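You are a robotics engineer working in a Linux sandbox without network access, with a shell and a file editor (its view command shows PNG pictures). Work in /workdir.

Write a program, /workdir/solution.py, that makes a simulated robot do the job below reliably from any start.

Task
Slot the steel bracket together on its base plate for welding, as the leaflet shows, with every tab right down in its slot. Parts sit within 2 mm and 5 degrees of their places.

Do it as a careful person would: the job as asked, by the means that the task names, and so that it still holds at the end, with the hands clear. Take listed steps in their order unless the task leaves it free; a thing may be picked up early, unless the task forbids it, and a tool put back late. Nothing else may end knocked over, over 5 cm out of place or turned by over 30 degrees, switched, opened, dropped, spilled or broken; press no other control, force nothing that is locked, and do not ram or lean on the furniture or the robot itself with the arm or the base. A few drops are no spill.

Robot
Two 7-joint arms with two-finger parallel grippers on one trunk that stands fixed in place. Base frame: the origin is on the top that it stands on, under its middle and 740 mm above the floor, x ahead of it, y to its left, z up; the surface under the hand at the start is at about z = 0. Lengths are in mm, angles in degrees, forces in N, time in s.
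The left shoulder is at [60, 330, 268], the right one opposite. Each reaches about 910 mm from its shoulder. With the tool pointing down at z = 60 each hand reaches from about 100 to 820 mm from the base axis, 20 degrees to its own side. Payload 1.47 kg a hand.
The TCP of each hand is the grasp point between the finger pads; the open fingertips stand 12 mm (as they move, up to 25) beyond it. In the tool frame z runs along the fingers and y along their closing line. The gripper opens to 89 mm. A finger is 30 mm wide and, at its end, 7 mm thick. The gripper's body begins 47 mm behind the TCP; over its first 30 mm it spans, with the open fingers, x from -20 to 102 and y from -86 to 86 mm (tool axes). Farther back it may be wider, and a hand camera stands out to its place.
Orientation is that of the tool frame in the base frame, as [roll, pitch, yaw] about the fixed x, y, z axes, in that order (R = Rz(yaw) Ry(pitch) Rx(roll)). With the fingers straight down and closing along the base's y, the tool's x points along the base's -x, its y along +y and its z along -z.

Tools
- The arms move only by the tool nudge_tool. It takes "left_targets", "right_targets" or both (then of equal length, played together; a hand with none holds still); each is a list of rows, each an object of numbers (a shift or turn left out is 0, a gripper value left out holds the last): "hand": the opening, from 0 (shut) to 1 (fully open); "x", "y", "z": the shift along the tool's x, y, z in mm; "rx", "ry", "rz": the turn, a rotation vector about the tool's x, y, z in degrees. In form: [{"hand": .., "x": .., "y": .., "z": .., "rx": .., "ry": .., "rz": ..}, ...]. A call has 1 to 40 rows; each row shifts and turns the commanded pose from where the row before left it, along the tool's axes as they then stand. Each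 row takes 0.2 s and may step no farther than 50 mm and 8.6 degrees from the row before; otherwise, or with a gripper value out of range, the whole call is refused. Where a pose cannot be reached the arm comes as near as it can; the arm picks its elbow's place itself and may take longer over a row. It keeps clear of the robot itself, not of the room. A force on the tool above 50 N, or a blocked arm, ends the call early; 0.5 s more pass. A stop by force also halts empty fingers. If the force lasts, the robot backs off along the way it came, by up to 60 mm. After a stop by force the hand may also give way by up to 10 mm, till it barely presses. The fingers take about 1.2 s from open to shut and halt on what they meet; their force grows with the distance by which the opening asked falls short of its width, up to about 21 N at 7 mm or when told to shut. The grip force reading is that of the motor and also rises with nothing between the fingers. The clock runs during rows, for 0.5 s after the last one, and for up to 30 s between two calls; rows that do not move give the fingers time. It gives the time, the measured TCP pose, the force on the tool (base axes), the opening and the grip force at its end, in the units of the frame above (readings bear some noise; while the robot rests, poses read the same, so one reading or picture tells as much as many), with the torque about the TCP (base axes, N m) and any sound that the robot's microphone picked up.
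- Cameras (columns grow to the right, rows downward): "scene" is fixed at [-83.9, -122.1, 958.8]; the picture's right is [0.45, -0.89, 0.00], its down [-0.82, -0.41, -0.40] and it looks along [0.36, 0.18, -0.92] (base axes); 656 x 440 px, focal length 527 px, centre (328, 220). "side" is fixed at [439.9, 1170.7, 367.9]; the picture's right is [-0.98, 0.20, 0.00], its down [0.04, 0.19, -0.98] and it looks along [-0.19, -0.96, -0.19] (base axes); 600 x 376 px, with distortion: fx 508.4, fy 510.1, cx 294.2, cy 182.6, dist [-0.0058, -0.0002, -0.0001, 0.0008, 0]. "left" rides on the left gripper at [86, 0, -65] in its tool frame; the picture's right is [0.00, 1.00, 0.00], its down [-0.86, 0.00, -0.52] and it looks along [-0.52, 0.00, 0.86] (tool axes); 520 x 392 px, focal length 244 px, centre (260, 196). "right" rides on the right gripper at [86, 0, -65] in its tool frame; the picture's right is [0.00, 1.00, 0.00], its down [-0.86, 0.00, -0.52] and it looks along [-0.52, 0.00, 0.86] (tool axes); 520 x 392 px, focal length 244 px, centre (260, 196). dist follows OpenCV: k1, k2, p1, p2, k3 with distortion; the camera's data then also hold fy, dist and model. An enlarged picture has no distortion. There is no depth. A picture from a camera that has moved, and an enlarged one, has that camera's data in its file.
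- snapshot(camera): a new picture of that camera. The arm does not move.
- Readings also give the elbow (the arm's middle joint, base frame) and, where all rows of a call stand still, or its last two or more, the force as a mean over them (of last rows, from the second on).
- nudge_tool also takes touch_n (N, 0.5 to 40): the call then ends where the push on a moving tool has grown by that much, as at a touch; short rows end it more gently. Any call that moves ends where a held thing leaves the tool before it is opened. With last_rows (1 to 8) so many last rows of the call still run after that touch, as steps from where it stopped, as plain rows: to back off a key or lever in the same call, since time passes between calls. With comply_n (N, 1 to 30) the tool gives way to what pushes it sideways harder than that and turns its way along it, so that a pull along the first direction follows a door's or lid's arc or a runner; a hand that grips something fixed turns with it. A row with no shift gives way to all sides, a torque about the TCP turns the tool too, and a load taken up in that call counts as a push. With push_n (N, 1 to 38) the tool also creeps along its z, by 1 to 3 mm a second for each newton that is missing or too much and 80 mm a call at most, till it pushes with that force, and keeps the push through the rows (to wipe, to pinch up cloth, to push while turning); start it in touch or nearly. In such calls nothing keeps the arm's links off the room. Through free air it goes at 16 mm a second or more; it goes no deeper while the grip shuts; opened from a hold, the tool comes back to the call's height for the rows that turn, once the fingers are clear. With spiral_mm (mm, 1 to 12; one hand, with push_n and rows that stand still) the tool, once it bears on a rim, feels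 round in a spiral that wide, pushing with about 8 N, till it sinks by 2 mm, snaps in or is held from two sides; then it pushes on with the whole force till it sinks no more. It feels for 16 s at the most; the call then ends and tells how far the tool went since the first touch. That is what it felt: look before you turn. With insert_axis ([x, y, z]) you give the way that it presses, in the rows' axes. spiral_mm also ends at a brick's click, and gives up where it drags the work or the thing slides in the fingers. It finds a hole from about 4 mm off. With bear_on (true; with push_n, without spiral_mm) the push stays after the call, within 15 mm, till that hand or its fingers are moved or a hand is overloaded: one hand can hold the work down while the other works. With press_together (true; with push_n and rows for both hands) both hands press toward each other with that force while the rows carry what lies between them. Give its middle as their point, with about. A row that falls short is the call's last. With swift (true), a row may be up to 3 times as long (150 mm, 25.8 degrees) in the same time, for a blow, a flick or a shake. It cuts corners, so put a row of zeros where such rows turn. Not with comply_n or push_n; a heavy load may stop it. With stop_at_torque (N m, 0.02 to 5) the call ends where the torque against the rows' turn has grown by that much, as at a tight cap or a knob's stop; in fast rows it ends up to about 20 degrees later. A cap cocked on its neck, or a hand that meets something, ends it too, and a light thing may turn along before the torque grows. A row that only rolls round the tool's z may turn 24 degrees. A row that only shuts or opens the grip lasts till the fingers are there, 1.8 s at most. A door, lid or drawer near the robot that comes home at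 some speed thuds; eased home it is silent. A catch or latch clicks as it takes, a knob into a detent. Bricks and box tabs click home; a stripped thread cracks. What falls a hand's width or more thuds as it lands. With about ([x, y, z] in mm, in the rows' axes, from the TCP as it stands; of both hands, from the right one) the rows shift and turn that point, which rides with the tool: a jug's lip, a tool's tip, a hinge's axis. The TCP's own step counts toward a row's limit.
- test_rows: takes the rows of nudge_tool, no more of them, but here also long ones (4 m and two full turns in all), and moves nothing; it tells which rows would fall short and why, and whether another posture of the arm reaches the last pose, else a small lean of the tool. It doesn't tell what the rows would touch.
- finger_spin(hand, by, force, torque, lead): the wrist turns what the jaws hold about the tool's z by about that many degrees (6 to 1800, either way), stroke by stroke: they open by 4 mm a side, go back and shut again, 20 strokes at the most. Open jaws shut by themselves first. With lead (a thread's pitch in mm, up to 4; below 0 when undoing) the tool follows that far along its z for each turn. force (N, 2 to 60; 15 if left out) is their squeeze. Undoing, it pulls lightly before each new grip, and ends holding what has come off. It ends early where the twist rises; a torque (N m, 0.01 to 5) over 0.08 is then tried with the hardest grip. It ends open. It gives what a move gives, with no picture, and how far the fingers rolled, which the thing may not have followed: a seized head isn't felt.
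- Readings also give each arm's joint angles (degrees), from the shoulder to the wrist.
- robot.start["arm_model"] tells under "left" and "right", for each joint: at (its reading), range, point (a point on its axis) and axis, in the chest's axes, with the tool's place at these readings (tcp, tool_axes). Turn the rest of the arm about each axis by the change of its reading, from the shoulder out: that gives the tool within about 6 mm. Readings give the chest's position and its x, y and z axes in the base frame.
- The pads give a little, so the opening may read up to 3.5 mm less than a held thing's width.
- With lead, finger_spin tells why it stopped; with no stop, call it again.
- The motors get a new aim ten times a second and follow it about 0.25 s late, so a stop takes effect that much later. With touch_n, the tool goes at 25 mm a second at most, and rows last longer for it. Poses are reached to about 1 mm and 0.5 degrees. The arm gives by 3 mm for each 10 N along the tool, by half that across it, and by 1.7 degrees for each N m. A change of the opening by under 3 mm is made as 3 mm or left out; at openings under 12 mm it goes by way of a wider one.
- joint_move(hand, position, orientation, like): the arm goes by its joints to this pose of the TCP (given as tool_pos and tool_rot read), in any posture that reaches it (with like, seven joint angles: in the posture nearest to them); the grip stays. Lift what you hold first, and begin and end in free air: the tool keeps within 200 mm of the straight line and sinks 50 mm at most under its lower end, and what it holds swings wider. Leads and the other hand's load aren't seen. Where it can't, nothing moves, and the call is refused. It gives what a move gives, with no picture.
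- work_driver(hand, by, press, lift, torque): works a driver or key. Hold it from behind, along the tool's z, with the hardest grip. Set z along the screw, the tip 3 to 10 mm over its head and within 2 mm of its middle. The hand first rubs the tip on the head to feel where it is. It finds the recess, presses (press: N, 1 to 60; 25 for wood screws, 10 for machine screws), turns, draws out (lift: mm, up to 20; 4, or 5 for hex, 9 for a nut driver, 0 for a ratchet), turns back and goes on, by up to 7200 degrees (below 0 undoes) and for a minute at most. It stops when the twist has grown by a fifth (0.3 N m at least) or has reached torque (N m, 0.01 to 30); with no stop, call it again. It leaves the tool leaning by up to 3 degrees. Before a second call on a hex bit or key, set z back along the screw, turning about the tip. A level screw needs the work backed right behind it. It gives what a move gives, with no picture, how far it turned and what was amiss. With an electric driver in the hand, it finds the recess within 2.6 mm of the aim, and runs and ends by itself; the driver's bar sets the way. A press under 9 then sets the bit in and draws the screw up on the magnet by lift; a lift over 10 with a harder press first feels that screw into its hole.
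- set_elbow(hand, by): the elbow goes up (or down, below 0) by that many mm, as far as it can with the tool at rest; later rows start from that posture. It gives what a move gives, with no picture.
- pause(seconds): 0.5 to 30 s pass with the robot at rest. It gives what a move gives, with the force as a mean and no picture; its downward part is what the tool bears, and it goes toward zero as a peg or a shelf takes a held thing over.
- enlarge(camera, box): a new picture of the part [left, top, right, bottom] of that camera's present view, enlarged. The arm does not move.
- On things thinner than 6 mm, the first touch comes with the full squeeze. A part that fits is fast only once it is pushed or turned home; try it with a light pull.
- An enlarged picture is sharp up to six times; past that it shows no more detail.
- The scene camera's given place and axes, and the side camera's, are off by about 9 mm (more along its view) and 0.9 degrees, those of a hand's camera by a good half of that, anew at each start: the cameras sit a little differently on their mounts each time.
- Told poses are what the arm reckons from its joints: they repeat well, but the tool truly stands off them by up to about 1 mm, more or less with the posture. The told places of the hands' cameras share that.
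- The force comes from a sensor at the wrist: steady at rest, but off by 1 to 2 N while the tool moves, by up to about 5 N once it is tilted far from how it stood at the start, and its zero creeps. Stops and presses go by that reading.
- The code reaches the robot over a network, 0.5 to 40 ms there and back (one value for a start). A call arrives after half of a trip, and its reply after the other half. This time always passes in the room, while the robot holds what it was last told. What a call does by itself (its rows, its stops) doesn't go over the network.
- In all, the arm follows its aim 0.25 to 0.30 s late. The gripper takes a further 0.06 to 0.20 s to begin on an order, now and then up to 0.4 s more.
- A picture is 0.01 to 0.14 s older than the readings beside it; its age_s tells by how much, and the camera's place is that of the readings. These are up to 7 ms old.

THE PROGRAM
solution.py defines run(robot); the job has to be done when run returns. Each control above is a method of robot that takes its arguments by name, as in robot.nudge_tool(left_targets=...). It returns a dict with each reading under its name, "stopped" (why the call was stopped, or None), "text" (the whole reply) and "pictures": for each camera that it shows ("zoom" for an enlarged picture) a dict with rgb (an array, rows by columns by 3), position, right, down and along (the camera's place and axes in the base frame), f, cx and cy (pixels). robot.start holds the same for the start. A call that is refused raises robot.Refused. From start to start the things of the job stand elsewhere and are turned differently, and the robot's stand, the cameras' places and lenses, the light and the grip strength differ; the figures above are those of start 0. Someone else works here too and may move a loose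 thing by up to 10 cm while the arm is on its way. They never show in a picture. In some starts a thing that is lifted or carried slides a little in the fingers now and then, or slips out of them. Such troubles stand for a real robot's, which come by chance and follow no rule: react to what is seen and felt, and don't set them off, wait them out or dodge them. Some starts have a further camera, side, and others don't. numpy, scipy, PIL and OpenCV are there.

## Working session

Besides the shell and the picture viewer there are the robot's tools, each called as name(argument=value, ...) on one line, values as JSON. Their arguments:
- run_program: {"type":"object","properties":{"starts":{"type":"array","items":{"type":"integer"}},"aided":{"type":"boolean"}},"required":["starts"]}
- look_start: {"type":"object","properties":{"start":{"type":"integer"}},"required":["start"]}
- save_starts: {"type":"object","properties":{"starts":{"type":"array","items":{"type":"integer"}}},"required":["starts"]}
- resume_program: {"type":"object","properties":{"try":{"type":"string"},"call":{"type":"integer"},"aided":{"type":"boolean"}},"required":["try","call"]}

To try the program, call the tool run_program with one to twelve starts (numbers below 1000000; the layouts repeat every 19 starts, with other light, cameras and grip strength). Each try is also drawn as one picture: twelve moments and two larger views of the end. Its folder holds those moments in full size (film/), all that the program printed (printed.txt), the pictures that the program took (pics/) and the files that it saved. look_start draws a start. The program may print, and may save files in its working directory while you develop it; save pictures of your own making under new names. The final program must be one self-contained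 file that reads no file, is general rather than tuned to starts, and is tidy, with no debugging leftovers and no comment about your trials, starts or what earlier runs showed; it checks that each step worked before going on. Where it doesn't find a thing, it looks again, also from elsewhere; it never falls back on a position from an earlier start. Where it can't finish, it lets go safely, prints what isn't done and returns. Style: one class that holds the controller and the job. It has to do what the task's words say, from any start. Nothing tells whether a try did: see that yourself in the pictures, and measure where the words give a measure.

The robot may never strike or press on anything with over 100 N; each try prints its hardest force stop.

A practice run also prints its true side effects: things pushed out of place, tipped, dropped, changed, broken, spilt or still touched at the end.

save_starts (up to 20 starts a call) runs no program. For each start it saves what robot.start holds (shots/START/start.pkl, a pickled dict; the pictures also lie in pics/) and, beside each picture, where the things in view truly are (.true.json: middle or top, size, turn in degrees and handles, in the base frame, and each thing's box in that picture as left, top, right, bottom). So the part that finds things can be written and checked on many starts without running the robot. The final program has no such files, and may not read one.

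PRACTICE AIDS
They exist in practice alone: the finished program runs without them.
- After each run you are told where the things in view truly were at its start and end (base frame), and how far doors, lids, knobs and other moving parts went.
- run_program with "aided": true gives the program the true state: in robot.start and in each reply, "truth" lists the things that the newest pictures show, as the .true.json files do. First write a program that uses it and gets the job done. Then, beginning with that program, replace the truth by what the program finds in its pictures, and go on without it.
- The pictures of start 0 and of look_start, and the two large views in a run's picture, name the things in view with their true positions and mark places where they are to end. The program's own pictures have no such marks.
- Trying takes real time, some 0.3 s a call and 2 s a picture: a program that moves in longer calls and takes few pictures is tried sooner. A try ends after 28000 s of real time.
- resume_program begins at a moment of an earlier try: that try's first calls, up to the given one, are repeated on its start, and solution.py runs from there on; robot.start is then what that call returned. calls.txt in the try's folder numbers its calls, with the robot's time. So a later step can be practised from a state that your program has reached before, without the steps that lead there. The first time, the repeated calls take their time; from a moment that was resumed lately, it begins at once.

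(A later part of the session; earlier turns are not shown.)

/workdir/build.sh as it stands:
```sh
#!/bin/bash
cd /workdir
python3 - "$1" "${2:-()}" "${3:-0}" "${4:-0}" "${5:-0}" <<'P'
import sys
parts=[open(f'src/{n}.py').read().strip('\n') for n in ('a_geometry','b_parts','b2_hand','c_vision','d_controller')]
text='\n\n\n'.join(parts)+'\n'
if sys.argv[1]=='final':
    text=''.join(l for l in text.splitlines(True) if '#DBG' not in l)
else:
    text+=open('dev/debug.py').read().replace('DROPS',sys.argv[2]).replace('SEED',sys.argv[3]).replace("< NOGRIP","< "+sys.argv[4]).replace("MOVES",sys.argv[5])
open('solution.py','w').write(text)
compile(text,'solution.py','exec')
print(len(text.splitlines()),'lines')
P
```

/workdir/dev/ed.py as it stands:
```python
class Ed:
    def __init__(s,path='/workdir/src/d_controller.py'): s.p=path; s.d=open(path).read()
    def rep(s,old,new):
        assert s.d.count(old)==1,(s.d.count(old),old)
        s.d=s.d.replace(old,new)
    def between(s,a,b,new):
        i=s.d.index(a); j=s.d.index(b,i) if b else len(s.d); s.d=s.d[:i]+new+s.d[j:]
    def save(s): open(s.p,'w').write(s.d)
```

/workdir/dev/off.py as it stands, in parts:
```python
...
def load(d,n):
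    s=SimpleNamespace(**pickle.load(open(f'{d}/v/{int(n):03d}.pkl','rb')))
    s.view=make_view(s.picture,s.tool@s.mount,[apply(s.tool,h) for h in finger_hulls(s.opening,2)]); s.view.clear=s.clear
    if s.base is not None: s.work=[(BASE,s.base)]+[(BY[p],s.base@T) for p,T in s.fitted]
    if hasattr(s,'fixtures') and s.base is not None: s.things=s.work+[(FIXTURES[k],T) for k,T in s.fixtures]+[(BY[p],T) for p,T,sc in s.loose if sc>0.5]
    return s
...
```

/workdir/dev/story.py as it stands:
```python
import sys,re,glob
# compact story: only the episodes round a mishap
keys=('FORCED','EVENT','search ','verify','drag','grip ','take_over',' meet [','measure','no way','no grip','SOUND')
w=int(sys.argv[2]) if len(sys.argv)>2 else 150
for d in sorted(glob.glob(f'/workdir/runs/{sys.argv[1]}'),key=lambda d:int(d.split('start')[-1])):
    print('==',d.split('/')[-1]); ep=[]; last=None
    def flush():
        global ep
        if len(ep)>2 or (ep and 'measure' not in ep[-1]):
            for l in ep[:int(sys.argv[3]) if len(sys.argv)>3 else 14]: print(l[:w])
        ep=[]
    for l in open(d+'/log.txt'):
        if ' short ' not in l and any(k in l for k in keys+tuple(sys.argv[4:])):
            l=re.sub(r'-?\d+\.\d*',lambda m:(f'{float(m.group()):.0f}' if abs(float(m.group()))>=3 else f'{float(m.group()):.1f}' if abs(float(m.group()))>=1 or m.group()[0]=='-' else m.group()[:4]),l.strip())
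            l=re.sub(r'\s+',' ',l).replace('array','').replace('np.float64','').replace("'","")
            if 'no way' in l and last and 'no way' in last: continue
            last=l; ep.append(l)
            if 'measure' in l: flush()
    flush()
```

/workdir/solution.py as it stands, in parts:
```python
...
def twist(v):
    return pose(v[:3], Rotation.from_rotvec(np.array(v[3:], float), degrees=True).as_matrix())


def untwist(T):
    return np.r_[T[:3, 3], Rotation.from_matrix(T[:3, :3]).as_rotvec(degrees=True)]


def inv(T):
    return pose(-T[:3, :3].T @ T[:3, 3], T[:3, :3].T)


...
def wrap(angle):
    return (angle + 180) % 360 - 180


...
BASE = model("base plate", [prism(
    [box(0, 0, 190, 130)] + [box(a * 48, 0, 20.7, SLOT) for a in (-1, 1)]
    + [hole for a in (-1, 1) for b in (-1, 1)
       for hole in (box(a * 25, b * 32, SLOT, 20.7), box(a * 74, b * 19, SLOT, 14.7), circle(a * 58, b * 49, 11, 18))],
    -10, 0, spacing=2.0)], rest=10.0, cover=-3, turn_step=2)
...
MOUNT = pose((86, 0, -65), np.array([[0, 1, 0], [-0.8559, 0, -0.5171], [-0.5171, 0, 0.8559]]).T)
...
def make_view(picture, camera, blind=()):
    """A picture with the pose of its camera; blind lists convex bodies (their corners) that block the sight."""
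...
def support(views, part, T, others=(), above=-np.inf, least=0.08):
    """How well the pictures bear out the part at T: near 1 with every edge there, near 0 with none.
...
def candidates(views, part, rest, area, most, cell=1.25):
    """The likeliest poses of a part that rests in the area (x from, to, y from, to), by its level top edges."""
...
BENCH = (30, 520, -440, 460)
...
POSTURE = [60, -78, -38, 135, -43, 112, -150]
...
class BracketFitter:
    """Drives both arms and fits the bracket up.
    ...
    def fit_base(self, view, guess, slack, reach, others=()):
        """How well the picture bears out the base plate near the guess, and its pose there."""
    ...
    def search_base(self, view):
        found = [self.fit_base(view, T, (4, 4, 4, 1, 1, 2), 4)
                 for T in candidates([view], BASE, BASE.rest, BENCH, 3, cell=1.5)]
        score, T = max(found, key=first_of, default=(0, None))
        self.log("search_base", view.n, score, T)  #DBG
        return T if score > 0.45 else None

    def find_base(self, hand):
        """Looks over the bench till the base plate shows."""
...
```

```bash
cd /workdir && cat > /tmp/t5.py <<'E'
import sys; sys.path.insert(0,'dev')
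from ed import Ed
e=Ed()
print(e.d[e.d.index('    def search_base('):e.d.index('    def find_base(')])
e.between('''    def search_base(''','''    def find_base(''','''    def search_base(self, view):
        """The pose of the base plate in a picture, or None; a camera off its place shows it higher or lower."""
        found = [(0, None)]
        for off in (0, 9, -9, 18, -18):
            found += [self.fit_base(view, T, (4, 4, 4, 1, 1, 2), 4)
                      for T in candidates([view], BASE, BASE.rest + off, BENCH, 3, cell=1.5)]
            score, T = max(found, key=first_of)
            if score > 0.65:
                break
        self.log("search_base", view.n, score, T, off)  #DBG
        return T if score > 0.45 else None

''')
e.rep("np.abs(hand.joints - POSTURE).max() < 70","np.abs(hand.joints - POSTURE).max() < 35")
e.save()
E
python3 /tmp/t5.py && ./build.sh final && cat > /tmp/cal.py <<'E'
import sys,pickle,glob,time,numpy as np
sys.path.insert(0,'/workdir')
import solution as S
np.set_printoptions(precision=1,suppress=True,linewidth=200)
F=S.BracketFitter.__new__(S.BracketFitter); F.base=None; F.fitted=[]
def view(p,mount):
    d=pickle.load(open(p,'rb')); v=S.make_view(d['picture'],d['tool']@mount); v.clear=d['clear']; return v
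for n in (6,10,14,18):
    v=view(f'/workdir/runs/035_start1002/v/{n:03d}.pkl',S.MOUNT); t=time.time(); T=F.search_base(v)
    print(n,S.untwist(T),round(S.support([v],S.BASE,T,(),-3),2),round(time.time()-t,1))
rng=np.random.default_rng(0); res=[]
for run in ('035_start1003','035_start1005','034_start42','032_start1012','032_start1016','031_start26'):
    for n in (1,2,3,4,5,6,7):
        p=f'/workdir/runs/{run}/v/{n:03d}.pkl'
        v=view(p,S.MOUNT); T0=F.search_base(v); seen0=S.inv(v.camera)@T0
        for k in range(3):
            d=rng.normal(size=3); d*=rng.uniform(10,18)/np.linalg.norm(d)
            v=view(p,S.MOUNT@S.twist([*d,*rng.normal(size=3)*0.6])); T=F.search_base(v)
            if T is None: res.append((run,n,d,None)); continue
            T=F.fit_base(v,T,(5,5,5,2,2,2),1.5)[1]
            m=S.untwist(S.inv(seen0)@S.inv(v.camera)@T); m[5]=S.wrap(2*m[5])/2
            res.append((run,n,d,np.abs(m[:3]).max()))
e=np.array([r[3] if r[3] is not None else 99 for r in res]); print(len(e),np.percentile(e,[50,90,97,100]))
for r in res:
    if r[3] is None or r[3]>1.5: print(r)
E
python3 /tmp/cal.py
```

```text
    def search_base(self, view):
        found = [self.fit_base(view, T, (4, 4, 4, 1, 1, 2), 4)
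                 for T in candidates([view], BASE, BASE.rest, BENCH, 3, cell=1.5)]
        score, T = max(found, key=first_of, default=(0, None))
        self.log("search_base", view.n, score, T)  #DBG
        return T if score > 0.45 else None


1518 lines
6 [228.8  49.2  23.7  -0.1  -0.9  65.2] 0.78 2.5
10 [228.9  49.5  23.3  -0.   -1.   65.2] 0.79 2.5
14 [228.9  49.5  23.6   0.   -0.9  65.1] 0.78 2.4
18 [228.8  49.4  23.3  -0.   -0.9  65.1] 0.79 2.4
126 [0.  0.1 0.2 4.1]
('035_start1003', 6, array([-1.1,  2.9, 10.1]), np.float64(4.118611810466906))
('032_start1012', 5, array([-16.5,  -2.7,   2.7]), np.float64(3.7122517666206036))
```

```bash
cd /workdir && sed -i 's/            if score > 0.65:/            if score > 0.78:/' src/d_controller.py && ./build.sh final && sed -i 's/for k in range(3)/for k in range(4)/' /tmp/cal.py && timeout 570 python3 /tmp/cal.py
```

```text
1518 lines
6 [228.8  49.2  23.7  -0.1  -0.9  65.2] 0.78 6.4
10 [228.9  49.5  23.3  -0.   -1.   65.2] 0.79 2.6
14 [228.9  49.5  23.6   0.   -0.9  65.1] 0.78 6.2
18 [228.8  49.4  23.3  -0.   -0.9  65.1] 0.79 2.5
168 [0.  0.2 0.3 0.5]
```

```bash
cd /workdir && python3 dev/story.py '035_start1003' 135 30 "sight" "place failed" "bad grip" | grep -v -E "verify|measure" | head -40;  for s in 42 1003 1005; do grep -c "place failed" runs/035_start$s/log.txt; done; grep -h -E "joint_move|bumped" runs/035_start{42,1003,1005}/log.txt | cut -c1-150
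```

```text
== 035_start1003
77 grip left [ 260 215 73 -180 0. -180] tips [ 0. 0. 34] 6 24 True cost 0.33 beyond 0
109 sight 15 long web held 0.81 [ 0.11 -0.6 -0.5 -0.2 0.01 0.24] (0, ([ 0.21, 0.13, -0.7]), -0.1, 0) 2 gap 35
115 sight 17 long web held 0.78 [ 0.56 -0.4 -0.4 0.01 -0.1 0.24] (0, ([ 0.19, 0.69, -0.6]), 0.4, 0) 2 gap 34
141 FORCED bad grip [ 5 0. -14 0. 0. 0. ]
141 grip right [ 283 -116 68 180 0. 180] tips [23 -0.0 29] 6 24 True cost 0.33 beyond 0
156 FORCED base shift 25 267 0
176 place failed [ 275 80 174 -180 0.2 57]
235 sight 27 cross rib held 0.59 [ -1.2 -0.4 -16 -0.5 0.13 0. ] (0, ([-0.6, -0.4, -0.3]), -0.1, 0) 2 gap 0.00
235 place failed [ 258 59 174 -180 0.1 57]
295 search 30 3 cross rib 0.64 [ 260 -116 14 0.29 0.25 -180] [ 259 -115 15 ] (0, ([-0.3, 0.02, -0.2]), 0.0, 0)
321 grip right [ 283 -116 68 -180 0.47 -180] tips [23 -0.0 29] 6 24 True cost 0.34 beyond 0
359 sight 38 cross rib held 0.66 [ 0.17 -0.0 -0.1 -0.2 -0.6 0.09] (0, ([-0.1, -0.3, 0.22]), 0.2, 0) 2 gap 4
362 sight 40 cross rib held 0.63 [-0.8 -0.0 -1.1 -0.3 1.2 0.05] (0, ([-0.2, -0.0, -0.2]), 0.4, 2) 2 gap 4
370 sight 42 cross rib held 0.64 [-0.7 -0.2 -1.3 -0.4 1.1 0.24] (0, ([ 0.07, -0.1, -0.0]), 0.0, 0) 2 gap 4
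380 sight 44 cross rib held 0.69 [-0.7 -0.0 -1.3 -0.3 1.1 0.22] (0, ([-0.1, -0.5, 0.08]), 0.5, 0) 2 gap 4
408 FORCED bad grip [ 7 0. -14 0. 0. 0. ]
408 grip left [ 283 265 68 180 0. -180] tips [23 -0.0 29] 6 24 True cost 0.33 beyond 0
439 sight 51 cross rib held 0.74 [ 0.11 -0.5 0.04 -0.1 -0.2 0.26] (0, ([-0.1, 0.4 , -0.1]), -0.1, 0) 2 gap 0.00
439 place failed [ 238 115 171 -180 0.2 -123]
511 search 54 3 cross rib 0.59 [ 262 265 15 0.46 0.04 -179] [260 265 15 ] (0, ([-0.0, -0.2 , 0.35]), -0.2, 0)
534 grip left [ 285 265 69 -180 0.05 -179] tips [-23 0. 29] 6 24 True cost 0.33 beyond 0
573 sight 62 cross rib held 0.73 [-0.6 -0.3 -0.3 -0.0 -0.1 0.2 ] (0, ([-0.2, -0.3, -0.0]), -0.2, 0) 2 gap 4
576 sight 64 cross rib held 0.71 [-0.6 -0.4 -0.4 -0.0 -0.2 0.27] (0, ([ 0.39, 0.13, -0.0]), -0.1, 0) 2 gap 4
584 sight 66 cross rib held 0.74 [-0.6 -0.5 -0.5 -0.2 -0.1 0.3 ] (0, ([-0.3, 0.58, -0.3]), 0.4, 0) 2 gap 4
597 play left 5 {push_n: 10, insert_axis: [0.00, 0.00, 0.99], spiral_mm: 2} [ 240 120 73 -179 0.7 -124] [-1.6 1.6 5] 6 E [ 26 375 560] 
625 FORCED bad grip [7 0. 0. 0. 0. 0. ]
625 grip left [ 283 315 52 180 0. -180] tips [23 -0.0 13] 6 24 True cost 0.55 beyond 0
659 sight 75 end plate held 0.58 [ 0.07 -0.3 0.45 -0.1 0.03 0.24] (0, ([ 0.09, -0.6 , 0.34]), 0.0, 0) 2 gap 0.00
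659 place failed [ 197 142 143 180 0.3 -123]
715 search 78 3 end plate 0.62 [ 260 316 15 -2.1 -0.5 -180] [260 314 15 ] (0, ([-0.5, 0.41, -0.1]), 0.2, 0)
735 grip left [ 284 315 53 -180 -0.1 180] tips [23 -0.0 13] 6 24 True cost 0.55 beyond 0
775 sight 86 end plate held 0.62 [-0.0 -0.0 0.24 0.18 0.07 0.2 ] (0, ([ 0.04, -0.3, 0.23]), -0.3, 0) 2 gap 4
781 sight 88 end plate held 0.73 [-0.3 -0.1 -0.2 0.19 0.17 0.23] (0, ([-0.3, -0.0, -0.1 ]), -0.3, 0) 2 gap 4
811 FORCED bad grip [ 9 0. -14 0. 0. 0. ]
811 grip right [ 283 -165 52 -180 0. -180] tips [23 -0.0 13] 6 24 True cost 0.56 beyond 0
826 FORCED base shift 50 275 4
848 place failed [ 331 84 157 -180 0.1 61 ]
907 sight 98 end plate held 0.62 [-1.6 0.41 -2.3 0.05 4 0.07] (0, ([0.09, 0.42, 0.28]), 0.5, 4) 2 gap 0.00
907 place failed [ 304 36 157 -180 0.3 56]
10
8
8
```

```bash
cd /workdir && rm -rf src_v3 && cp -r src src_v3 && ./build.sh dev 2 5 0.05 0
```

```text
1670 lines
```

run_program(starts=[1002,1006,1007,1013], aided=true)

```text
start 1002: the program ran to its end; ended at 861 s after 423 calls; force stops 0; side effects: none; picture: runs/036_start1002/film.png
truly, at the start (base frame, mm): slotted base plate middle [224.0, 46.0, 5.0], turned 66.0 degrees; long web middle [260.0, 215.0, 40.0], turned 0.0 degrees; cross rib middle [260.0, 265.0, 44.0], turned 0.0 degrees; end plate middle [260.0, 315.0, 29.0], turned 0.0 degrees; cross rib middle [260.0, -115.0, 44.0], turned 0.0 degrees; end plate middle [260.0, -165.0, 29.0], turned 0.0 degrees; top plate middle [300.0, -250.0, 16.0], turned 0.0 degrees; round boss middle [420.0, -303.0, 15.0], turned 11.0 degrees; leaflet middle [520.0, 34.0, 133.0], turned -100.0 degrees
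truly, at the end (base frame, mm): slotted base plate middle [224.0, 46.0, 5.0], turned 66.0 degrees; long web middle [224.0, 46.0, 35.0], turned 66.0 degrees; cross rib middle [235.0, 69.0, 39.0], turned -24.0 degrees; end plate middle [254.0, 113.0, 24.0], turned -24.0 degrees; cross rib middle [214.0, 23.0, 39.0], turned -24.0 degrees; end plate middle [194.0, -21.0, 24.0], turned -24.0 degrees; top plate middle [224.0, 46.0, 74.0], turned -114.0 degrees; round boss middle [224.0, 47.0, 86.0], turned 21.0 degrees; parts bin middle [600.0, -420.0, 35.0], turned -87.0 degrees; parts bin middle [600.0, 520.0, 35.0], turned -93.0 degrees
The bracket is fitted up, every part right down.

start 1006: the program ran to its end; ended at 883 s after 436 calls; force stops 0; side effects: none; picture: runs/036_start1006/film.png
truly, at the start (base frame, mm): slotted base plate middle [224.0, 32.0, 5.0], turned 148.0 degrees; long web middle [260.0, 215.0, 40.0], turned 0.0 degrees; cross rib middle [260.0, 265.0, 44.0], turned 0.0 degrees; end plate middle [260.0, 315.0, 29.0], turned 0.0 degrees; cross rib middle [260.0, -115.0, 44.0], turned 0.0 degrees; end plate middle [260.0, -165.0, 29.0], turned 0.0 degrees; top plate middle [300.0, -250.0, 16.0], turned 0.0 degrees; round boss middle [434.0, -122.0, 15.0], turned 9.0 degrees; leaflet middle [514.0, 134.0, 133.0], turned -93.0 degrees; parts bin middle [600.0, -420.0, 35.0], turned -87.0 degrees; arc screen middle [780.0, 50.0, 194.0], turned 0.0 degrees
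truly, at the end (base frame, mm): slotted base plate middle [224.0, 32.0, 5.0], turned 148.0 degrees; long web middle [224.0, 33.0, 35.0], turned -32.0 degrees; cross rib middle [203.0, 45.0, 39.0], turned 58.0 degrees; end plate middle [287.0, -6.0, 24.0], turned 58.0 degrees; cross rib middle [245.0, 19.0, 39.0], turned -122.0 degrees; end plate middle [161.0, 71.0, 24.0], turned -121.0 degrees; top plate middle [224.0, 33.0, 74.0], turned -31.0 degrees; round boss middle [224.0, 33.0, 86.0], turned -52.0 degrees; parts bin middle [600.0, -420.0, 35.0], turned -87.0 degrees; parts bin middle [600.0, 520.0, 35.0], turned -93.0 degrees; leaflet middle [515.0, 134.0, 133.0], turned -93.0 degrees
The bracket is fitted up, every part right down.

start 1007: the program ran to its end; ended at 767 s after 423 calls; force stops 0; side effects: none; picture: runs/036_start1007/film.png
truly, at the start (base frame, mm): slotted base plate middle [199.0, 29.0, 5.0], turned 83.0 degrees; long web middle [260.0, 215.0, 40.0], turned 0.0 degrees; cross rib middle [260.0, 265.0, 44.0], turned 0.0 degrees; end plate middle [260.0, 315.0, 29.0], turned 0.0 degrees; cross rib middle [260.0, -115.0, 44.0], turned 0.0 degrees; end plate middle [260.0, -165.0, 29.0], turned 0.0 degrees; top plate middle [300.0, -247.0, 16.0], turned -6.0 degrees; round boss middle [87.0, -220.0, 15.0], turned 50.0 degrees; leaflet middle [548.0, 167.0, 133.0], turned -88.0 degrees; arc screen middle [780.0, 50.0, 194.0], turned 0.0 degrees; parts bin middle [600.0, -420.0, 35.0], turned -87.0 degrees
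truly, at the end (base frame, mm): slotted base plate middle [199.0, 29.0, 5.0], turned 83.0 degrees; long web middle [199.0, 29.0, 35.0], turned 83.0 degrees; cross rib middle [203.0, 53.0, 39.0], turned -7.0 degrees; end plate middle [209.0, 101.0, 24.0], turned -7.0 degrees; cross rib middle [196.0, 4.0, 39.0], turned -7.0 degrees; end plate middle [190.0, -45.0, 24.0], turned -7.0 degrees; top plate middle [199.0, 29.0, 74.0], turned -97.0 degrees; round boss middle [199.0, 29.0, 86.0], turned 117.0 degrees; parts bin middle [600.0, -420.0, 35.0], turned -87.0 degrees; parts bin middle [600.0, 520.0, 35.0], turned -93.0 degrees; leaflet middle [548.0, 167.0, 133.0], turned -88.0 degrees
The bracket is fitted up, every part right down.

start 1013: the program ran to its end; ended at 1385 s after 804 calls; force stops 0; side effects: none; picture: runs/036_start1013/film.png
truly, at the start (base frame, mm): slotted base plate middle [238.0, 86.0, 5.0], turned -25.0 degrees; long web middle [310.0, 265.0, 40.0], turned 0.0 degrees; cross rib middle [310.0, 315.0, 44.0], turned 0.0 degrees; end plate middle [310.0, 365.0, 29.0], turned 0.0 degrees; cross rib middle [310.0, -65.0, 44.0], turned 0.0 degrees; end plate middle [310.0, -115.0, 29.0], turned 0.0 degrees; top plate middle [350.0, -200.0, 16.0], turned 0.0 degrees; round boss middle [366.0, -322.0, 15.0], turned -57.0 degrees; leaflet middle [556.0, 71.0, 133.0], turned -81.0 degrees; arc screen middle [830.0, 100.0, 194.0], turned 0.0 degrees
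truly, at the end (base frame, mm): slotted base plate middle [238.0, 86.0, 5.0], turned -25.0 degrees; long web middle [238.0, 86.0, 35.0], turned -25.0 degrees; cross rib middle [216.0, 97.0, 39.0], turned 65.0 degrees; end plate middle [171.0, 117.0, 24.0], turned -115.0 degrees; cross rib middle [261.0, 76.0, 39.0], turned -116.0 degrees; end plate middle [305.0, 54.0, 24.0], turned -115.0 degrees; top plate middle [238.0, 87.0, 74.0], turned -25.0 degrees; round boss middle [238.0, 88.0, 86.0], turned -52.0 degrees
The bracket is fitted up, every part right down.
```

```bash
cd /workdir && grep -c joint_moved runs/036*/log.txt; grep -h -E "calibrate" runs/036_start1002/log.txt | cut -c1-120; grep -H -E "bumped|place failed|EVENT" runs/036_start1006/log.txt | cut -c1-170; grep -h "gap" runs/036*/log.txt | awk '{print $NF}' | sort -n | head -3; ./build.sh final; awk 'length>120{print FILENAME": "FNR": "length}' solution.py; cp solution.py solution_final3.py
```

```text
runs/036_start1002/log.txt:0
runs/036_start1006/log.txt:2
runs/036_start1007/log.txt:1
runs/036_start1013/log.txt:2
23 calibrate left [ -1.65  -1.51  -5.43   0.03   0.37  -0.32 223.4   45.73  65.3 ] res 0.98
49 calibrate right [ -4.13  -6.5   11.45   0.13  -0.49  -0.74 223.51  46.59  65.6 ] res 1.91
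runs/036_start1006/log.txt:244 EVENT ('cross rib', [292.0, 265.0, 44.0], 0.0, 0) ('end plate', [260.0, 315.0, 29.0], 0.0, 0)
runs/036_start1006/log.txt:407 EVENT ('end plate', [371.0, 317.0, 23.0], -177.0, 180)
1.99
2.13
2.50
1518 lines
```

run_program(starts=[46,47,48,49,50,51,52,53,54,55,56,57])

```text
start 46: the program ran to its end; ended at 914 s after 473 calls; force stops 0; side effects: none; picture: runs/037_start46/film.png
truly, at the start (base frame, mm): slotted base plate middle [213.0, 45.0, 5.0], turned -16.0 degrees; long web middle [260.0, 215.0, 40.0], turned 0.0 degrees; cross rib middle [260.0, 265.0, 44.0], turned 0.0 degrees; end plate middle [260.0, 315.0, 29.0], turned 0.0 degrees; cross rib middle [260.0, -115.0, 44.0], turned 0.0 degrees; end plate middle [260.0, -165.0, 29.0], turned 0.0 degrees; top plate middle [298.0, -245.0, 16.0], turned 0.0 degrees; round boss middle [151.0, -227.0, 15.0], turned 101.0 degrees; leaflet middle [555.0, -40.0, 133.0], turned -89.0 degrees; parts bin middle [600.0, -420.0, 35.0], turned -87.0 degrees; arc screen middle [780.0, 50.0, 194.0], turned 0.0 degrees
truly, at the end (base frame, mm): slotted base plate middle [213.0, 45.0, 5.0], turned -16.0 degrees; long web middle [213.0, 45.0, 35.0], turned -16.0 degrees; cross rib middle [189.0, 52.0, 39.0], turned 73.0 degrees; end plate middle [142.0, 65.0, 24.0], turned 73.0 degrees; cross rib middle [237.0, 38.0, 39.0], turned -107.0 degrees; end plate middle [284.0, 24.0, 24.0], turned -107.0 degrees; top plate middle [214.0, 45.0, 74.0], turned 164.0 degrees; round boss middle [213.0, 45.0, 86.0], turned 145.0 degrees; parts bin middle [600.0, -420.0, 35.0], turned -87.0 degrees; parts bin middle [600.0, 520.0, 35.0], turned -93.0 degrees
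The bracket is fitted up, every part right down.

start 47: the program ran to its end; ended at 621 s after 320 calls; force stops 0; side effects: none; picture: runs/037_start47/film.png
truly, at the start (base frame, mm): slotted base plate middle [245.0, 128.0, 5.0], turned -173.0 degrees; long web middle [310.0, 265.0, 40.0], turned 0.0 degrees; cross rib middle [310.0, 315.0, 44.0], turned 0.0 degrees; end plate middle [310.0, 365.0, 29.0], turned 0.0 degrees; cross rib middle [310.0, -65.0, 44.0], turned 0.0 degrees; end plate middle [310.0, -115.0, 29.0], turned 0.0 degrees; top plate middle [355.0, -202.0, 16.0], turned -4.0 degrees; round boss middle [427.0, 64.0, 15.0], turned 30.0 degrees; leaflet middle [601.0, 102.0, 133.0], turned -94.0 degrees; parts bin middle [650.0, 570.0, 35.0], turned -93.0 degrees; arc screen middle [830.0, 100.0, 194.0], turned 0.0 degrees
truly, at the end (base frame, mm): slotted base plate middle [245.0, 128.0, 5.0], turned -173.0 degrees; long web middle [245.0, 127.0, 35.0], turned 7.0 degrees; cross rib middle [270.0, 130.0, 39.0], turned 97.0 degrees; end plate middle [319.0, 136.0, 24.0], turned 97.0 degrees; cross rib middle [220.0, 125.0, 39.0], turned -84.0 degrees; end plate middle [172.0, 119.0, 24.0], turned -83.0 degrees; top plate middle [245.0, 127.0, 74.0], turned 6.0 degrees; round boss middle [246.0, 127.0, 86.0], turned 36.0 degrees
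The bracket is fitted up, every part right down.

start 48: the program ran to its end; ended at 633 s after 359 calls; force stops 0; side effects: none; picture: runs/037_start48/film.png
truly, at the start (base frame, mm): slotted base plate middle [238.0, 83.0, 5.0], turned -83.0 degrees; long web middle [310.0, 265.0, 40.0], turned 0.0 degrees; cross rib middle [310.0, 315.0, 44.0], turned 0.0 degrees; end plate middle [310.0, 365.0, 29.0], turned 0.0 degrees; cross rib middle [310.0, -65.0, 44.0], turned 0.0 degrees; end plate middle [310.0, -115.0, 29.0], turned 0.0 degrees; top plate middle [350.0, -200.0, 16.0], turned 0.0 degrees; round boss middle [167.0, -204.0, 15.0], turned -112.0 degrees; leaflet middle [567.0, 132.0, 133.0], turned -98.0 degrees; parts bin middle [650.0, -370.0, 35.0], turned -87.0 degrees
truly, at the end (base frame, mm): slotted base plate middle [238.0, 83.0, 5.0], turned -82.0 degrees; long web middle [238.0, 83.0, 35.0], turned 98.0 degrees; cross rib middle [234.0, 108.0, 39.0], turned 8.0 degrees; end plate middle [227.0, 156.0, 24.0], turned 8.0 degrees; cross rib middle [241.0, 58.0, 39.0], turned 8.0 degrees; end plate middle [249.0, 10.0, 24.0], turned 8.0 degrees; top plate middle [238.0, 83.0, 74.0], turned -82.0 degrees; round boss middle [238.0, 83.0, 86.0], turned -75.0 degrees
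The bracket is fitted up, every part right down.

start 49: the program ran to its end; ended at 641 s after 316 calls; force stops 0; side effects: none; picture: runs/037_start49/film.png
truly, at the start (base frame, mm): slotted base plate middle [291.0, 98.0, 5.0], turned -59.0 degrees; long web middle [310.0, 265.0, 40.0], turned 0.0 degrees; cross rib middle [310.0, 315.0, 44.0], turned 0.0 degrees; end plate middle [310.0, 365.0, 29.0], turned 0.0 degrees; cross rib middle [310.0, -65.0, 44.0], turned 0.0 degrees; end plate middle [310.0, -115.0, 29.0], turned 0.0 degrees; top plate middle [345.0, -205.0, 16.0], turned 7.0 degrees; round boss middle [238.0, -144.0, 15.0], turned 150.0 degrees; leaflet middle [613.0, 80.0, 133.0], turned -88.0 degrees; arc screen middle [830.0, 100.0, 194.0], turned 0.0 degrees; parts bin middle [650.0, -370.0, 35.0], turned -87.0 degrees
truly, at the end (base frame, mm): slotted base plate middle [291.0, 98.0, 5.0], turned -59.0 degrees; long web middle [291.0, 98.0, 35.0], turned 121.0 degrees; cross rib middle [278.0, 119.0, 39.0], turned 31.0 degrees; end plate middle [253.0, 161.0, 24.0], turned 31.0 degrees; cross rib middle [304.0, 77.0, 39.0], turned 32.0 degrees; end plate middle [330.0, 35.0, 24.0], turned 32.0 degrees; top plate middle [291.0, 98.0, 74.0], turned -59.0 degrees; round boss middle [291.0, 98.0, 86.0], turned 107.0 degrees
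The bracket is fitted up, every part right down.

start 50: the program ran to its end; ended at 613 s after 317 calls; force stops 0; side effects: none; picture: runs/037_start50/film.png
truly, at the start (base frame, mm): slotted base plate middle [202.0, 57.0, 5.0], turned -134.0 degrees; long web middle [260.0, 215.0, 40.0], turned 0.0 degrees; cross rib middle [260.0, 265.0, 44.0], turned 0.0 degrees; end plate middle [260.0, 315.0, 29.0], turned 0.0 degrees; cross rib middle [260.0, -115.0, 44.0], turned 0.0 degrees; end plate middle [260.0, -165.0, 29.0], turned 0.0 degrees; top plate middle [300.0, -250.0, 16.0], turned 0.0 degrees; round boss middle [379.0, -88.0, 15.0], turned -86.0 degrees; leaflet middle [562.0, 46.0, 133.0], turned -92.0 degrees; parts bin middle [600.0, -420.0, 35.0], turned -87.0 degrees; arc screen middle [780.0, 50.0, 194.0], turned 0.0 degrees
truly, at the end (base frame, mm): slotted base plate middle [202.0, 57.0, 5.0], turned -134.0 degrees; long web middle [202.0, 57.0, 35.0], turned 46.0 degrees; cross rib middle [220.0, 75.0, 39.0], turned -44.0 degrees; end plate middle [253.0, 110.0, 24.0], turned -45.0 degrees; cross rib middle [184.0, 39.0, 39.0], turned -44.0 degrees; end plate middle [150.0, 4.0, 24.0], turned -44.0 degrees; top plate middle [202.0, 57.0, 74.0], turned 46.0 degrees; round boss middle [203.0, 57.0, 86.0], turned -100.0 degrees; parts bin middle [600.0, -420.0, 35.0], turned -87.0 degrees; parts bin middle [600.0, 520.0, 35.0], turned -93.0 degrees
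The bracket is fitted up, every part right down.

start 51: the program ran to its end; ended at 621 s after 355 calls; force stops 0; side effects: none; picture: runs/037_start51/film.png
truly, at the start (base frame, mm): slotted base plate middle [260.0, 79.0, 5.0], turned -56.0 degrees; long web middle [260.0, 215.0, 40.0], turned 0.0 degrees; cross rib middle [260.0, 265.0, 44.0], turned 0.0 degrees; end plate middle [260.0, 315.0, 29.0], turned 0.0 degrees; cross rib middle [260.0, -115.0, 44.0], turned 0.0 degrees; end plate middle [260.0, -165.0, 29.0], turned 0.0 degrees; top plate middle [300.0, -250.0, 16.0], turned 0.0 degrees; round boss middle [136.0, -180.0, 15.0], turned -166.0 degrees; leaflet middle [533.0, 9.0, 133.0], turned -89.0 degrees; parts bin middle [600.0, 520.0, 35.0], turned -93.0 degrees; arc screen middle [780.0, 50.0, 194.0], turned 0.0 degrees; parts bin middle [600.0, -420.0, 35.0], turned -87.0 degrees
truly, at the end (base frame, mm): slotted base plate middle [260.0, 79.0, 5.0], turned -56.0 degrees; long web middle [260.0, 79.0, 35.0], turned 124.0 degrees; cross rib middle [246.0, 99.0, 39.0], turned 34.0 degrees; end plate middle [219.0, 140.0, 24.0], turned 34.0 degrees; cross rib middle [274.0, 58.0, 39.0], turned 34.0 degrees; end plate middle [302.0, 18.0, 24.0], turned 34.0 degrees; top plate middle [260.0, 79.0, 74.0], turned -56.0 degrees; round boss middle [260.0, 79.0, 86.0], turned -101.0 degrees; parts bin middle [600.0, -420.0, 35.0], turned -87.0 degrees; parts bin middle [600.0, 520.0, 35.0], turned -93.0 degrees
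The bracket is fitted up, every part right down.

start 52: the program ran to its end; ended at 168 s after 68 calls; force stops 0; side effects: none; picture: runs/037_start52/film.png
truly, at the start (base frame, mm): slotted base plate middle [224.0, 46.0, 5.0], turned 66.0 degrees; long web middle [260.0, 215.0, 40.0], turned 0.0 degrees; cross rib middle [260.0, 265.0, 44.0], turned 0.0 degrees; end plate middle [260.0, 315.0, 29.0], turned 0.0 degrees; cross rib middle [260.0, -115.0, 44.0], turned 0.0 degrees; end plate middle [260.0, -165.0, 29.0], turned 0.0 degrees; top plate middle [300.0, -250.0, 16.0], turned 0.0 degrees; round boss middle [420.0, -303.0, 15.0], turned 11.0 degrees; leaflet middle [520.0, 34.0, 133.0], turned -100.0 degrees; arc screen middle [780.0, 50.0, 194.0], turned 0.0 degrees; parts bin middle [600.0, 520.0, 35.0], turned -93.0 degrees
truly, at the end (base frame, mm): slotted base plate middle [224.0, 46.0, 5.0], turned 66.0 degrees; long web middle [260.0, 215.0, 40.0], turned 0.0 degrees; cross rib middle [260.0, 265.0, 44.0], turned 0.0 degrees; end plate middle [260.0, 315.0, 29.0], turned 0.0 degrees; cross rib middle [260.0, -115.0, 44.0], turned 0.0 degrees; end plate middle [260.0, -165.0, 29.0], turned 0.0 degrees; top plate middle [300.0, -250.0, 16.0], turned 0.0 degrees; round boss middle [420.0, -303.0, 15.0], turned 11.0 degrees; parts bin middle [600.0, -420.0, 35.0], turned -87.0 degrees; parts bin middle [600.0, 520.0, 35.0], turned -93.0 degrees
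Stopped: the left camera could not be calibrated
Not done: long web, cross rib, cross rib, end plate, end plate, top plate, round boss

start 53: the program ran to its end; ended at 623 s after 319 calls; force stops 0; side effects: none; picture: runs/037_start53/film.png
truly, at the start (base frame, mm): slotted base plate middle [250.0, 88.0, 5.0], turned -33.0 degrees; long web middle [260.0, 215.0, 40.0], turned 0.0 degrees; cross rib middle [260.0, 265.0, 44.0], turned 0.0 degrees; end plate middle [260.0, 315.0, 29.0], turned 0.0 degrees; cross rib middle [260.0, -115.0, 44.0], turned 0.0 degrees; end plate middle [260.0, -165.0, 29.0], turned 0.0 degrees; top plate middle [300.0, -250.0, 16.0], turned 0.0 degrees; round boss middle [218.0, -203.0, 15.0], turned 96.0 degrees; leaflet middle [521.0, 95.0, 133.0], turned -97.0 degrees; parts bin middle [600.0, -420.0, 35.0], turned -87.0 degrees; arc screen middle [780.0, 50.0, 194.0], turned 0.0 degrees
truly, at the end (base frame, mm): slotted base plate middle [250.0, 88.0, 5.0], turned -33.0 degrees; long web middle [250.0, 88.0, 35.0], turned -33.0 degrees; cross rib middle [229.0, 102.0, 39.0], turned 57.0 degrees; end plate middle [188.0, 128.0, 24.0], turned 56.0 degrees; cross rib middle [271.0, 75.0, 39.0], turned -124.0 degrees; end plate middle [312.0, 48.0, 24.0], turned -123.0 degrees; top plate middle [250.0, 89.0, 74.0], turned -33.0 degrees; round boss middle [250.0, 89.0, 86.0], turned 159.0 degrees; parts bin middle [600.0, -420.0, 35.0], turned -87.0 degrees; parts bin middle [600.0, 520.0, 35.0], turned -93.0 degrees
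The bracket is fitted up, every part right down.

start 54: the program ran to its end; ended at 626 s after 323 calls; force stops 0; side effects: none; picture: runs/037_start54/film.png
truly, at the start (base frame, mm): slotted base plate middle [276.0, 18.0, 5.0], turned -12.0 degrees; long web middle [260.0, 215.0, 40.0], turned 0.0 degrees; cross rib middle [260.0, 265.0, 44.0], turned 0.0 degrees; end plate middle [260.0, 315.0, 29.0], turned 0.0 degrees; cross rib middle [260.0, -115.0, 44.0], turned 0.0 degrees; end plate middle [260.0, -165.0, 29.0], turned 0.0 degrees; top plate middle [300.0, -250.0, 16.0], turned 0.0 degrees; round boss middle [266.0, -317.0, 15.0], turned -165.0 degrees; leaflet middle [544.0, 115.0, 133.0], turned -85.0 degrees; arc screen middle [780.0, 50.0, 194.0], turned 0.0 degrees
truly, at the end (base frame, mm): slotted base plate middle [276.0, 18.0, 5.0], turned -12.0 degrees; long web middle [276.0, 18.0, 35.0], turned -12.0 degrees; cross rib middle [252.0, 24.0, 39.0], turned 78.0 degrees; end plate middle [204.0, 33.0, 24.0], turned 78.0 degrees; cross rib middle [300.0, 13.0, 39.0], turned -102.0 degrees; end plate middle [348.0, 3.0, 24.0], turned -102.0 degrees; top plate middle [276.0, 19.0, 74.0], turned -12.0 degrees; round boss middle [276.0, 19.0, 86.0], turned -163.0 degrees; parts bin middle [600.0, -420.0, 35.0], turned -87.0 degrees; parts bin middle [600.0, 520.0, 35.0], turned -93.0 degrees
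The bracket is fitted up, every part right down.

start 55: the program ran to its end; ended at 647 s after 372 calls; force stops 0; side effects: none; picture: runs/037_start55/film.png
truly, at the start (base frame, mm): slotted base plate middle [318.0, 97.0, 5.0], turned 127.0 degrees; long web middle [310.0, 265.0, 40.0], turned 0.0 degrees; cross rib middle [310.0, 315.0, 44.0], turned 0.0 degrees; end plate middle [310.0, 365.0, 29.0], turned 0.0 degrees; cross rib middle [310.0, -65.0, 44.0], turned 0.0 degrees; end plate middle [310.0, -115.0, 29.0], turned 0.0 degrees; top plate middle [350.0, -200.0, 16.0], turned 0.0 degrees; round boss middle [160.0, -202.0, 15.0], turned -31.0 degrees; leaflet middle [586.0, 225.0, 133.0], turned -102.0 degrees; arc screen middle [830.0, 100.0, 194.0], turned 0.0 degrees; parts bin middle [650.0, -370.0, 35.0], turned -87.0 degrees; parts bin middle [650.0, 570.0, 35.0], turned -93.0 degrees
truly, at the end (base frame, mm): slotted base plate middle [318.0, 97.0, 5.0], turned 127.0 degrees; long web middle [318.0, 97.0, 35.0], turned -53.0 degrees; cross rib middle [303.0, 117.0, 39.0], turned 37.0 degrees; end plate middle [273.0, 156.0, 24.0], turned 37.0 degrees; cross rib middle [333.0, 77.0, 39.0], turned 37.0 degrees; end plate middle [363.0, 38.0, 24.0], turned 37.0 degrees; top plate middle [318.0, 97.0, 74.0], turned -53.0 degrees; round boss middle [318.0, 97.0, 86.0], turned 21.0 degrees; leaflet middle [586.0, 225.0, 133.0], turned -102.0 degrees
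The bracket is fitted up, every part right down.

start 56: the program ran to its end; ended at 719 s after 355 calls; force stops 0; side effects: none; picture: runs/037_start56/film.png
truly, at the start (base frame, mm): slotted base plate middle [224.0, 32.0, 5.0], turned 148.0 degrees; long web middle [260.0, 215.0, 40.0], turned 0.0 degrees; cross rib middle [260.0, 265.0, 44.0], turned 0.0 degrees; end plate middle [260.0, 315.0, 29.0], turned 0.0 degrees; cross rib middle [260.0, -115.0, 44.0], turned 0.0 degrees; end plate middle [260.0, -165.0, 29.0], turned 0.0 degrees; top plate middle [300.0, -250.0, 16.0], turned 0.0 degrees; round boss middle [434.0, -122.0, 15.0], turned 9.0 degrees; leaflet middle [514.0, 134.0, 133.0], turned -93.0 degrees; arc screen middle [780.0, 50.0, 194.0], turned 0.0 degrees; parts bin middle [600.0, -420.0, 35.0], turned -87.0 degrees; parts bin middle [600.0, 520.0, 35.0], turned -93.0 degrees
truly, at the end (base frame, mm): slotted base plate middle [224.0, 33.0, 5.0], turned 148.0 degrees; long web middle [224.0, 33.0, 35.0], turned -32.0 degrees; cross rib middle [203.0, 46.0, 39.0], turned 58.0 degrees; end plate middle [162.0, 71.0, 24.0], turned 58.0 degrees; cross rib middle [245.0, 20.0, 39.0], turned -122.0 degrees; end plate middle [287.0, -6.0, 24.0], turned -122.0 degrees; top plate middle [224.0, 33.0, 74.0], turned -31.0 degrees; round boss middle [224.0, 33.0, 86.0], turned -49.0 degrees; parts bin middle [600.0, -420.0, 35.0], turned -87.0 degrees; parts bin middle [600.0, 520.0, 35.0], turned -93.0 degrees; leaflet middle [514.0, 134.0, 133.0], turned -93.0 degrees
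The bracket is fitted up, every part right down.

start 57: the program ran to its end; ended at 625 s after 346 calls; force stops 0; side effects: none; picture: runs/037_start57/film.png
truly, at the start (base frame, mm): slotted base plate middle [199.0, 29.0, 5.0], turned 83.0 degrees; long web middle [260.0, 215.0, 40.0], turned 0.0 degrees; cross rib middle [260.0, 265.0, 44.0], turned 0.0 degrees; end plate middle [260.0, 315.0, 29.0], turned 0.0 degrees; cross rib middle [260.0, -115.0, 44.0], turned 0.0 degrees; end plate middle [260.0, -165.0, 29.0], turned 0.0 degrees; top plate middle [300.0, -247.0, 16.0], turned -6.0 degrees; round boss middle [87.0, -220.0, 15.0], turned 50.0 degrees; leaflet middle [548.0, 167.0, 133.0], turned -88.0 degrees; parts bin middle [600.0, -420.0, 35.0], turned -87.0 degrees; arc screen middle [780.0, 50.0, 194.0], turned 0.0 degrees
truly, at the end (base frame, mm): slotted base plate middle [199.0, 29.0, 5.0], turned 83.0 degrees; long web middle [199.0, 29.0, 35.0], turned 83.0 degrees; cross rib middle [202.0, 53.0, 39.0], turned -7.0 degrees; end plate middle [209.0, 102.0, 24.0], turned -8.0 degrees; cross rib middle [196.0, 4.0, 39.0], turned -7.0 degrees; end plate middle [190.0, -44.0, 24.0], turned -7.0 degrees; top plate middle [199.0, 29.0, 74.0], turned -98.0 degrees; round boss middle [199.0, 29.0, 86.0], turned 118.0 degrees; parts bin middle [600.0, -420.0, 35.0], turned -87.0 degrees; parts bin middle [600.0, 520.0, 35.0], turned -93.0 degrees; leaflet middle [548.0, 167.0, 133.0], turned -88.0 degrees
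The bracket is fitted up, every part right down.
```

```bash
cd /workdir && ls runs | tail -20 && ls runs/037_start52 runs/037_start52/pics | head -60 && cat runs/037_start52/printed.txt | tail -5 && grep -c pause runs/037_start*/calls.txt
```

```text
035_start1002
035_start1003
035_start1005
035_start42
036_start1002
036_start1006
036_start1007
036_start1013
037_start46
037_start47
037_start48
037_start49
037_start50
037_start51
037_start52
037_start53
037_start54
037_start55
037_start56
037_start57
runs/037_start52:
calls.txt
film
film.png
pics
printed.txt
solution.py

runs/037_start52/pics:
000_left.json
000_left.png
000_right.json
000_right.png
000_scene.json
000_scene.png
000_side.json
000_side.png
008_left.json
008_left.png
012_zoom.json
012_zoom.png
016_zoom.json
016_zoom.png
020_zoom.json
020_zoom.png
027_left.json
027_left.png
031_zoom.json
031_zoom.png
035_zoom.json
035_zoom.png
039_zoom.json
039_zoom.png
046_left.json
046_left.png
050_zoom.json
050_zoom.png
054_zoom.json
054_zoom.png
058_zoom.json
058_zoom.png
068_left.json
068_left.png
072_zoom.json
072_zoom.png
076_zoom.json
076_zoom.png
080_zoom.json
080_zoom.png
086_left.json
086_left.png
Stopped: the left camera could not be calibrated
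Not done: long web, cross rib, cross rib, end plate, end plate, top plate, round boss
runs/037_start46/calls.txt:0
runs/037_start47/calls.txt:0
runs/037_start48/calls.txt:0
runs/037_start49/calls.txt:0
runs/037_start50/calls.txt:0
runs/037_start51/calls.txt:0
runs/037_start52/calls.txt:0
runs/037_start53/calls.txt:0
runs/037_start54/calls.txt:0
runs/037_start55/calls.txt:0
runs/037_start56/calls.txt:1
runs/037_start57/calls.txt:0
```

```bash
cd /workdir && grep -n "def " src/d_controller.py && cat build.sh
```

```text
12:def looking_at(point, distance, yaw=180.0, lean=6.0):
20:def backed(tool, by):
24:def as_row(step):
34:    def __init__(self, robot):
51:    def read(self, reply):
61:    def heading(self, hand, T):
66:    def steps_along(self, hand, path, step):
83:    def play(self, hand, rows, **options):
102:    def move(self, hand, *path, step=35, spread=False, **options):
111:    def can_reach(self, hand, path):
119:    def plan(self, hand, goal, onward=(), height=TRAVEL + 40):
126:    def go_to_any(self, hand, goals, height=TRAVEL + 40):
133:    def nearby(self, hand, goal):
138:    def go(self, hand, goal):
143:    def other(self, hand):
146:    def nearer(self, place):
149:    def step_aside(self, hand):
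156:    def park(self, hand):
175:    def set_opening(self, hand, opening):
178:    def press(self, hand, force, **options):
184:    def look(self, hand, window=None):
199:    def look_closely(self, hand, place, radius):
209:    def work(self):
213:    def things(self):
217:    def fit_base(self, view, guess, slack, reach, others=()):
219:        def around(T):
227:    def search_base(self, view):
239:    def find_base(self, hand):
250:    def calibrate(self, hand):
252:        def unpack(v):
255:        def misses(v):
280:    def spot(self, thing, tries):
290:    def survey(self):
312:    def confirm(self, hand, item):
330:    def find(self, part):
341:    def look_round(self, site, distance, radius, number, views=()):
343:        def cost(tool):
357:    def search(self, part, site):
376:    def locate(self, part, site):
392:    def awkwardness(self, hand, tool):
398:    def risk(self, tool, width, opening, things):
406:    def ways_to_take(self, item):
431:    def come_to(self, item):
447:    def approach(self, tool):
453:    def grasp(self, hand, part, T, grip):
464:    def pick(self, item):
487:    def ways_out(self, item):
489:        def openness(shift):
500:    def drag(self, item):
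524:    def let_go(self, hand):
530:    def bring(self, hand, there):
545:    def put_back(self, hand):
559:    def meetings(self, giver, taking):
573:    def meet(self, giver, taking):
589:    def hand_over(self, giver):
613:    def take_over(self, taker, T, grip):
628:    def watch(self, hand, place, best):
630:        def cost(tool):
637:    def both_views(self, hand, part, T):
652:    def fit_held(self, hand, views, others):
654:        def tried(drop, swing):
670:    def sight(self, hand, seat):
682:    def over(self, hand, seat, height):
686:    def height_over(self, hand, goal):
689:    def line_up(self, hand, seat, height):
697:    def ease_down(self, hand, goal, height, spiral):
699:        def there():
712:    def carry(self, hand, seat):
718:    def place(self, hand, seat):
744:    def is_seated(self, part, seat, T):
747:    def shows_seated(self, views, part, seat):
756:    def free_seats(self, part):
759:    def try_fitting(self, item):
784:    def fit_up(self, part, site=None):
799:    def inspect(self):
807:    def withdraw(self, hand):
817:    def run(self):
837:def run(robot):
#!/bin/bash
cd /workdir
python3 - "$1" "${2:-()}" "${3:-0}" "${4:-0}" "${5:-0}" <<'P'
import sys
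parts=[open(f'src/{n}.py').read().strip('\n') for n in ('a_geometry','b_parts','b2_hand','c_vision','d_controller')]
text='\n\n\n'.join(parts)+'\n'
if sys.argv[1]=='final':
    text=''.join(l for l in text.splitlines(True) if '#DBG' not in l)
else:
    text+=open('dev/debug.py').read().replace('DROPS',sys.argv[2]).replace('SEED',sys.argv[3]).replace("< NOGRIP","< "+sys.argv[4]).replace("MOVES",sys.argv[5])
open('solution.py','w').write(text)
compile(text,'solution.py','exec')
print(len(text.splitlines()),'lines')
P
```

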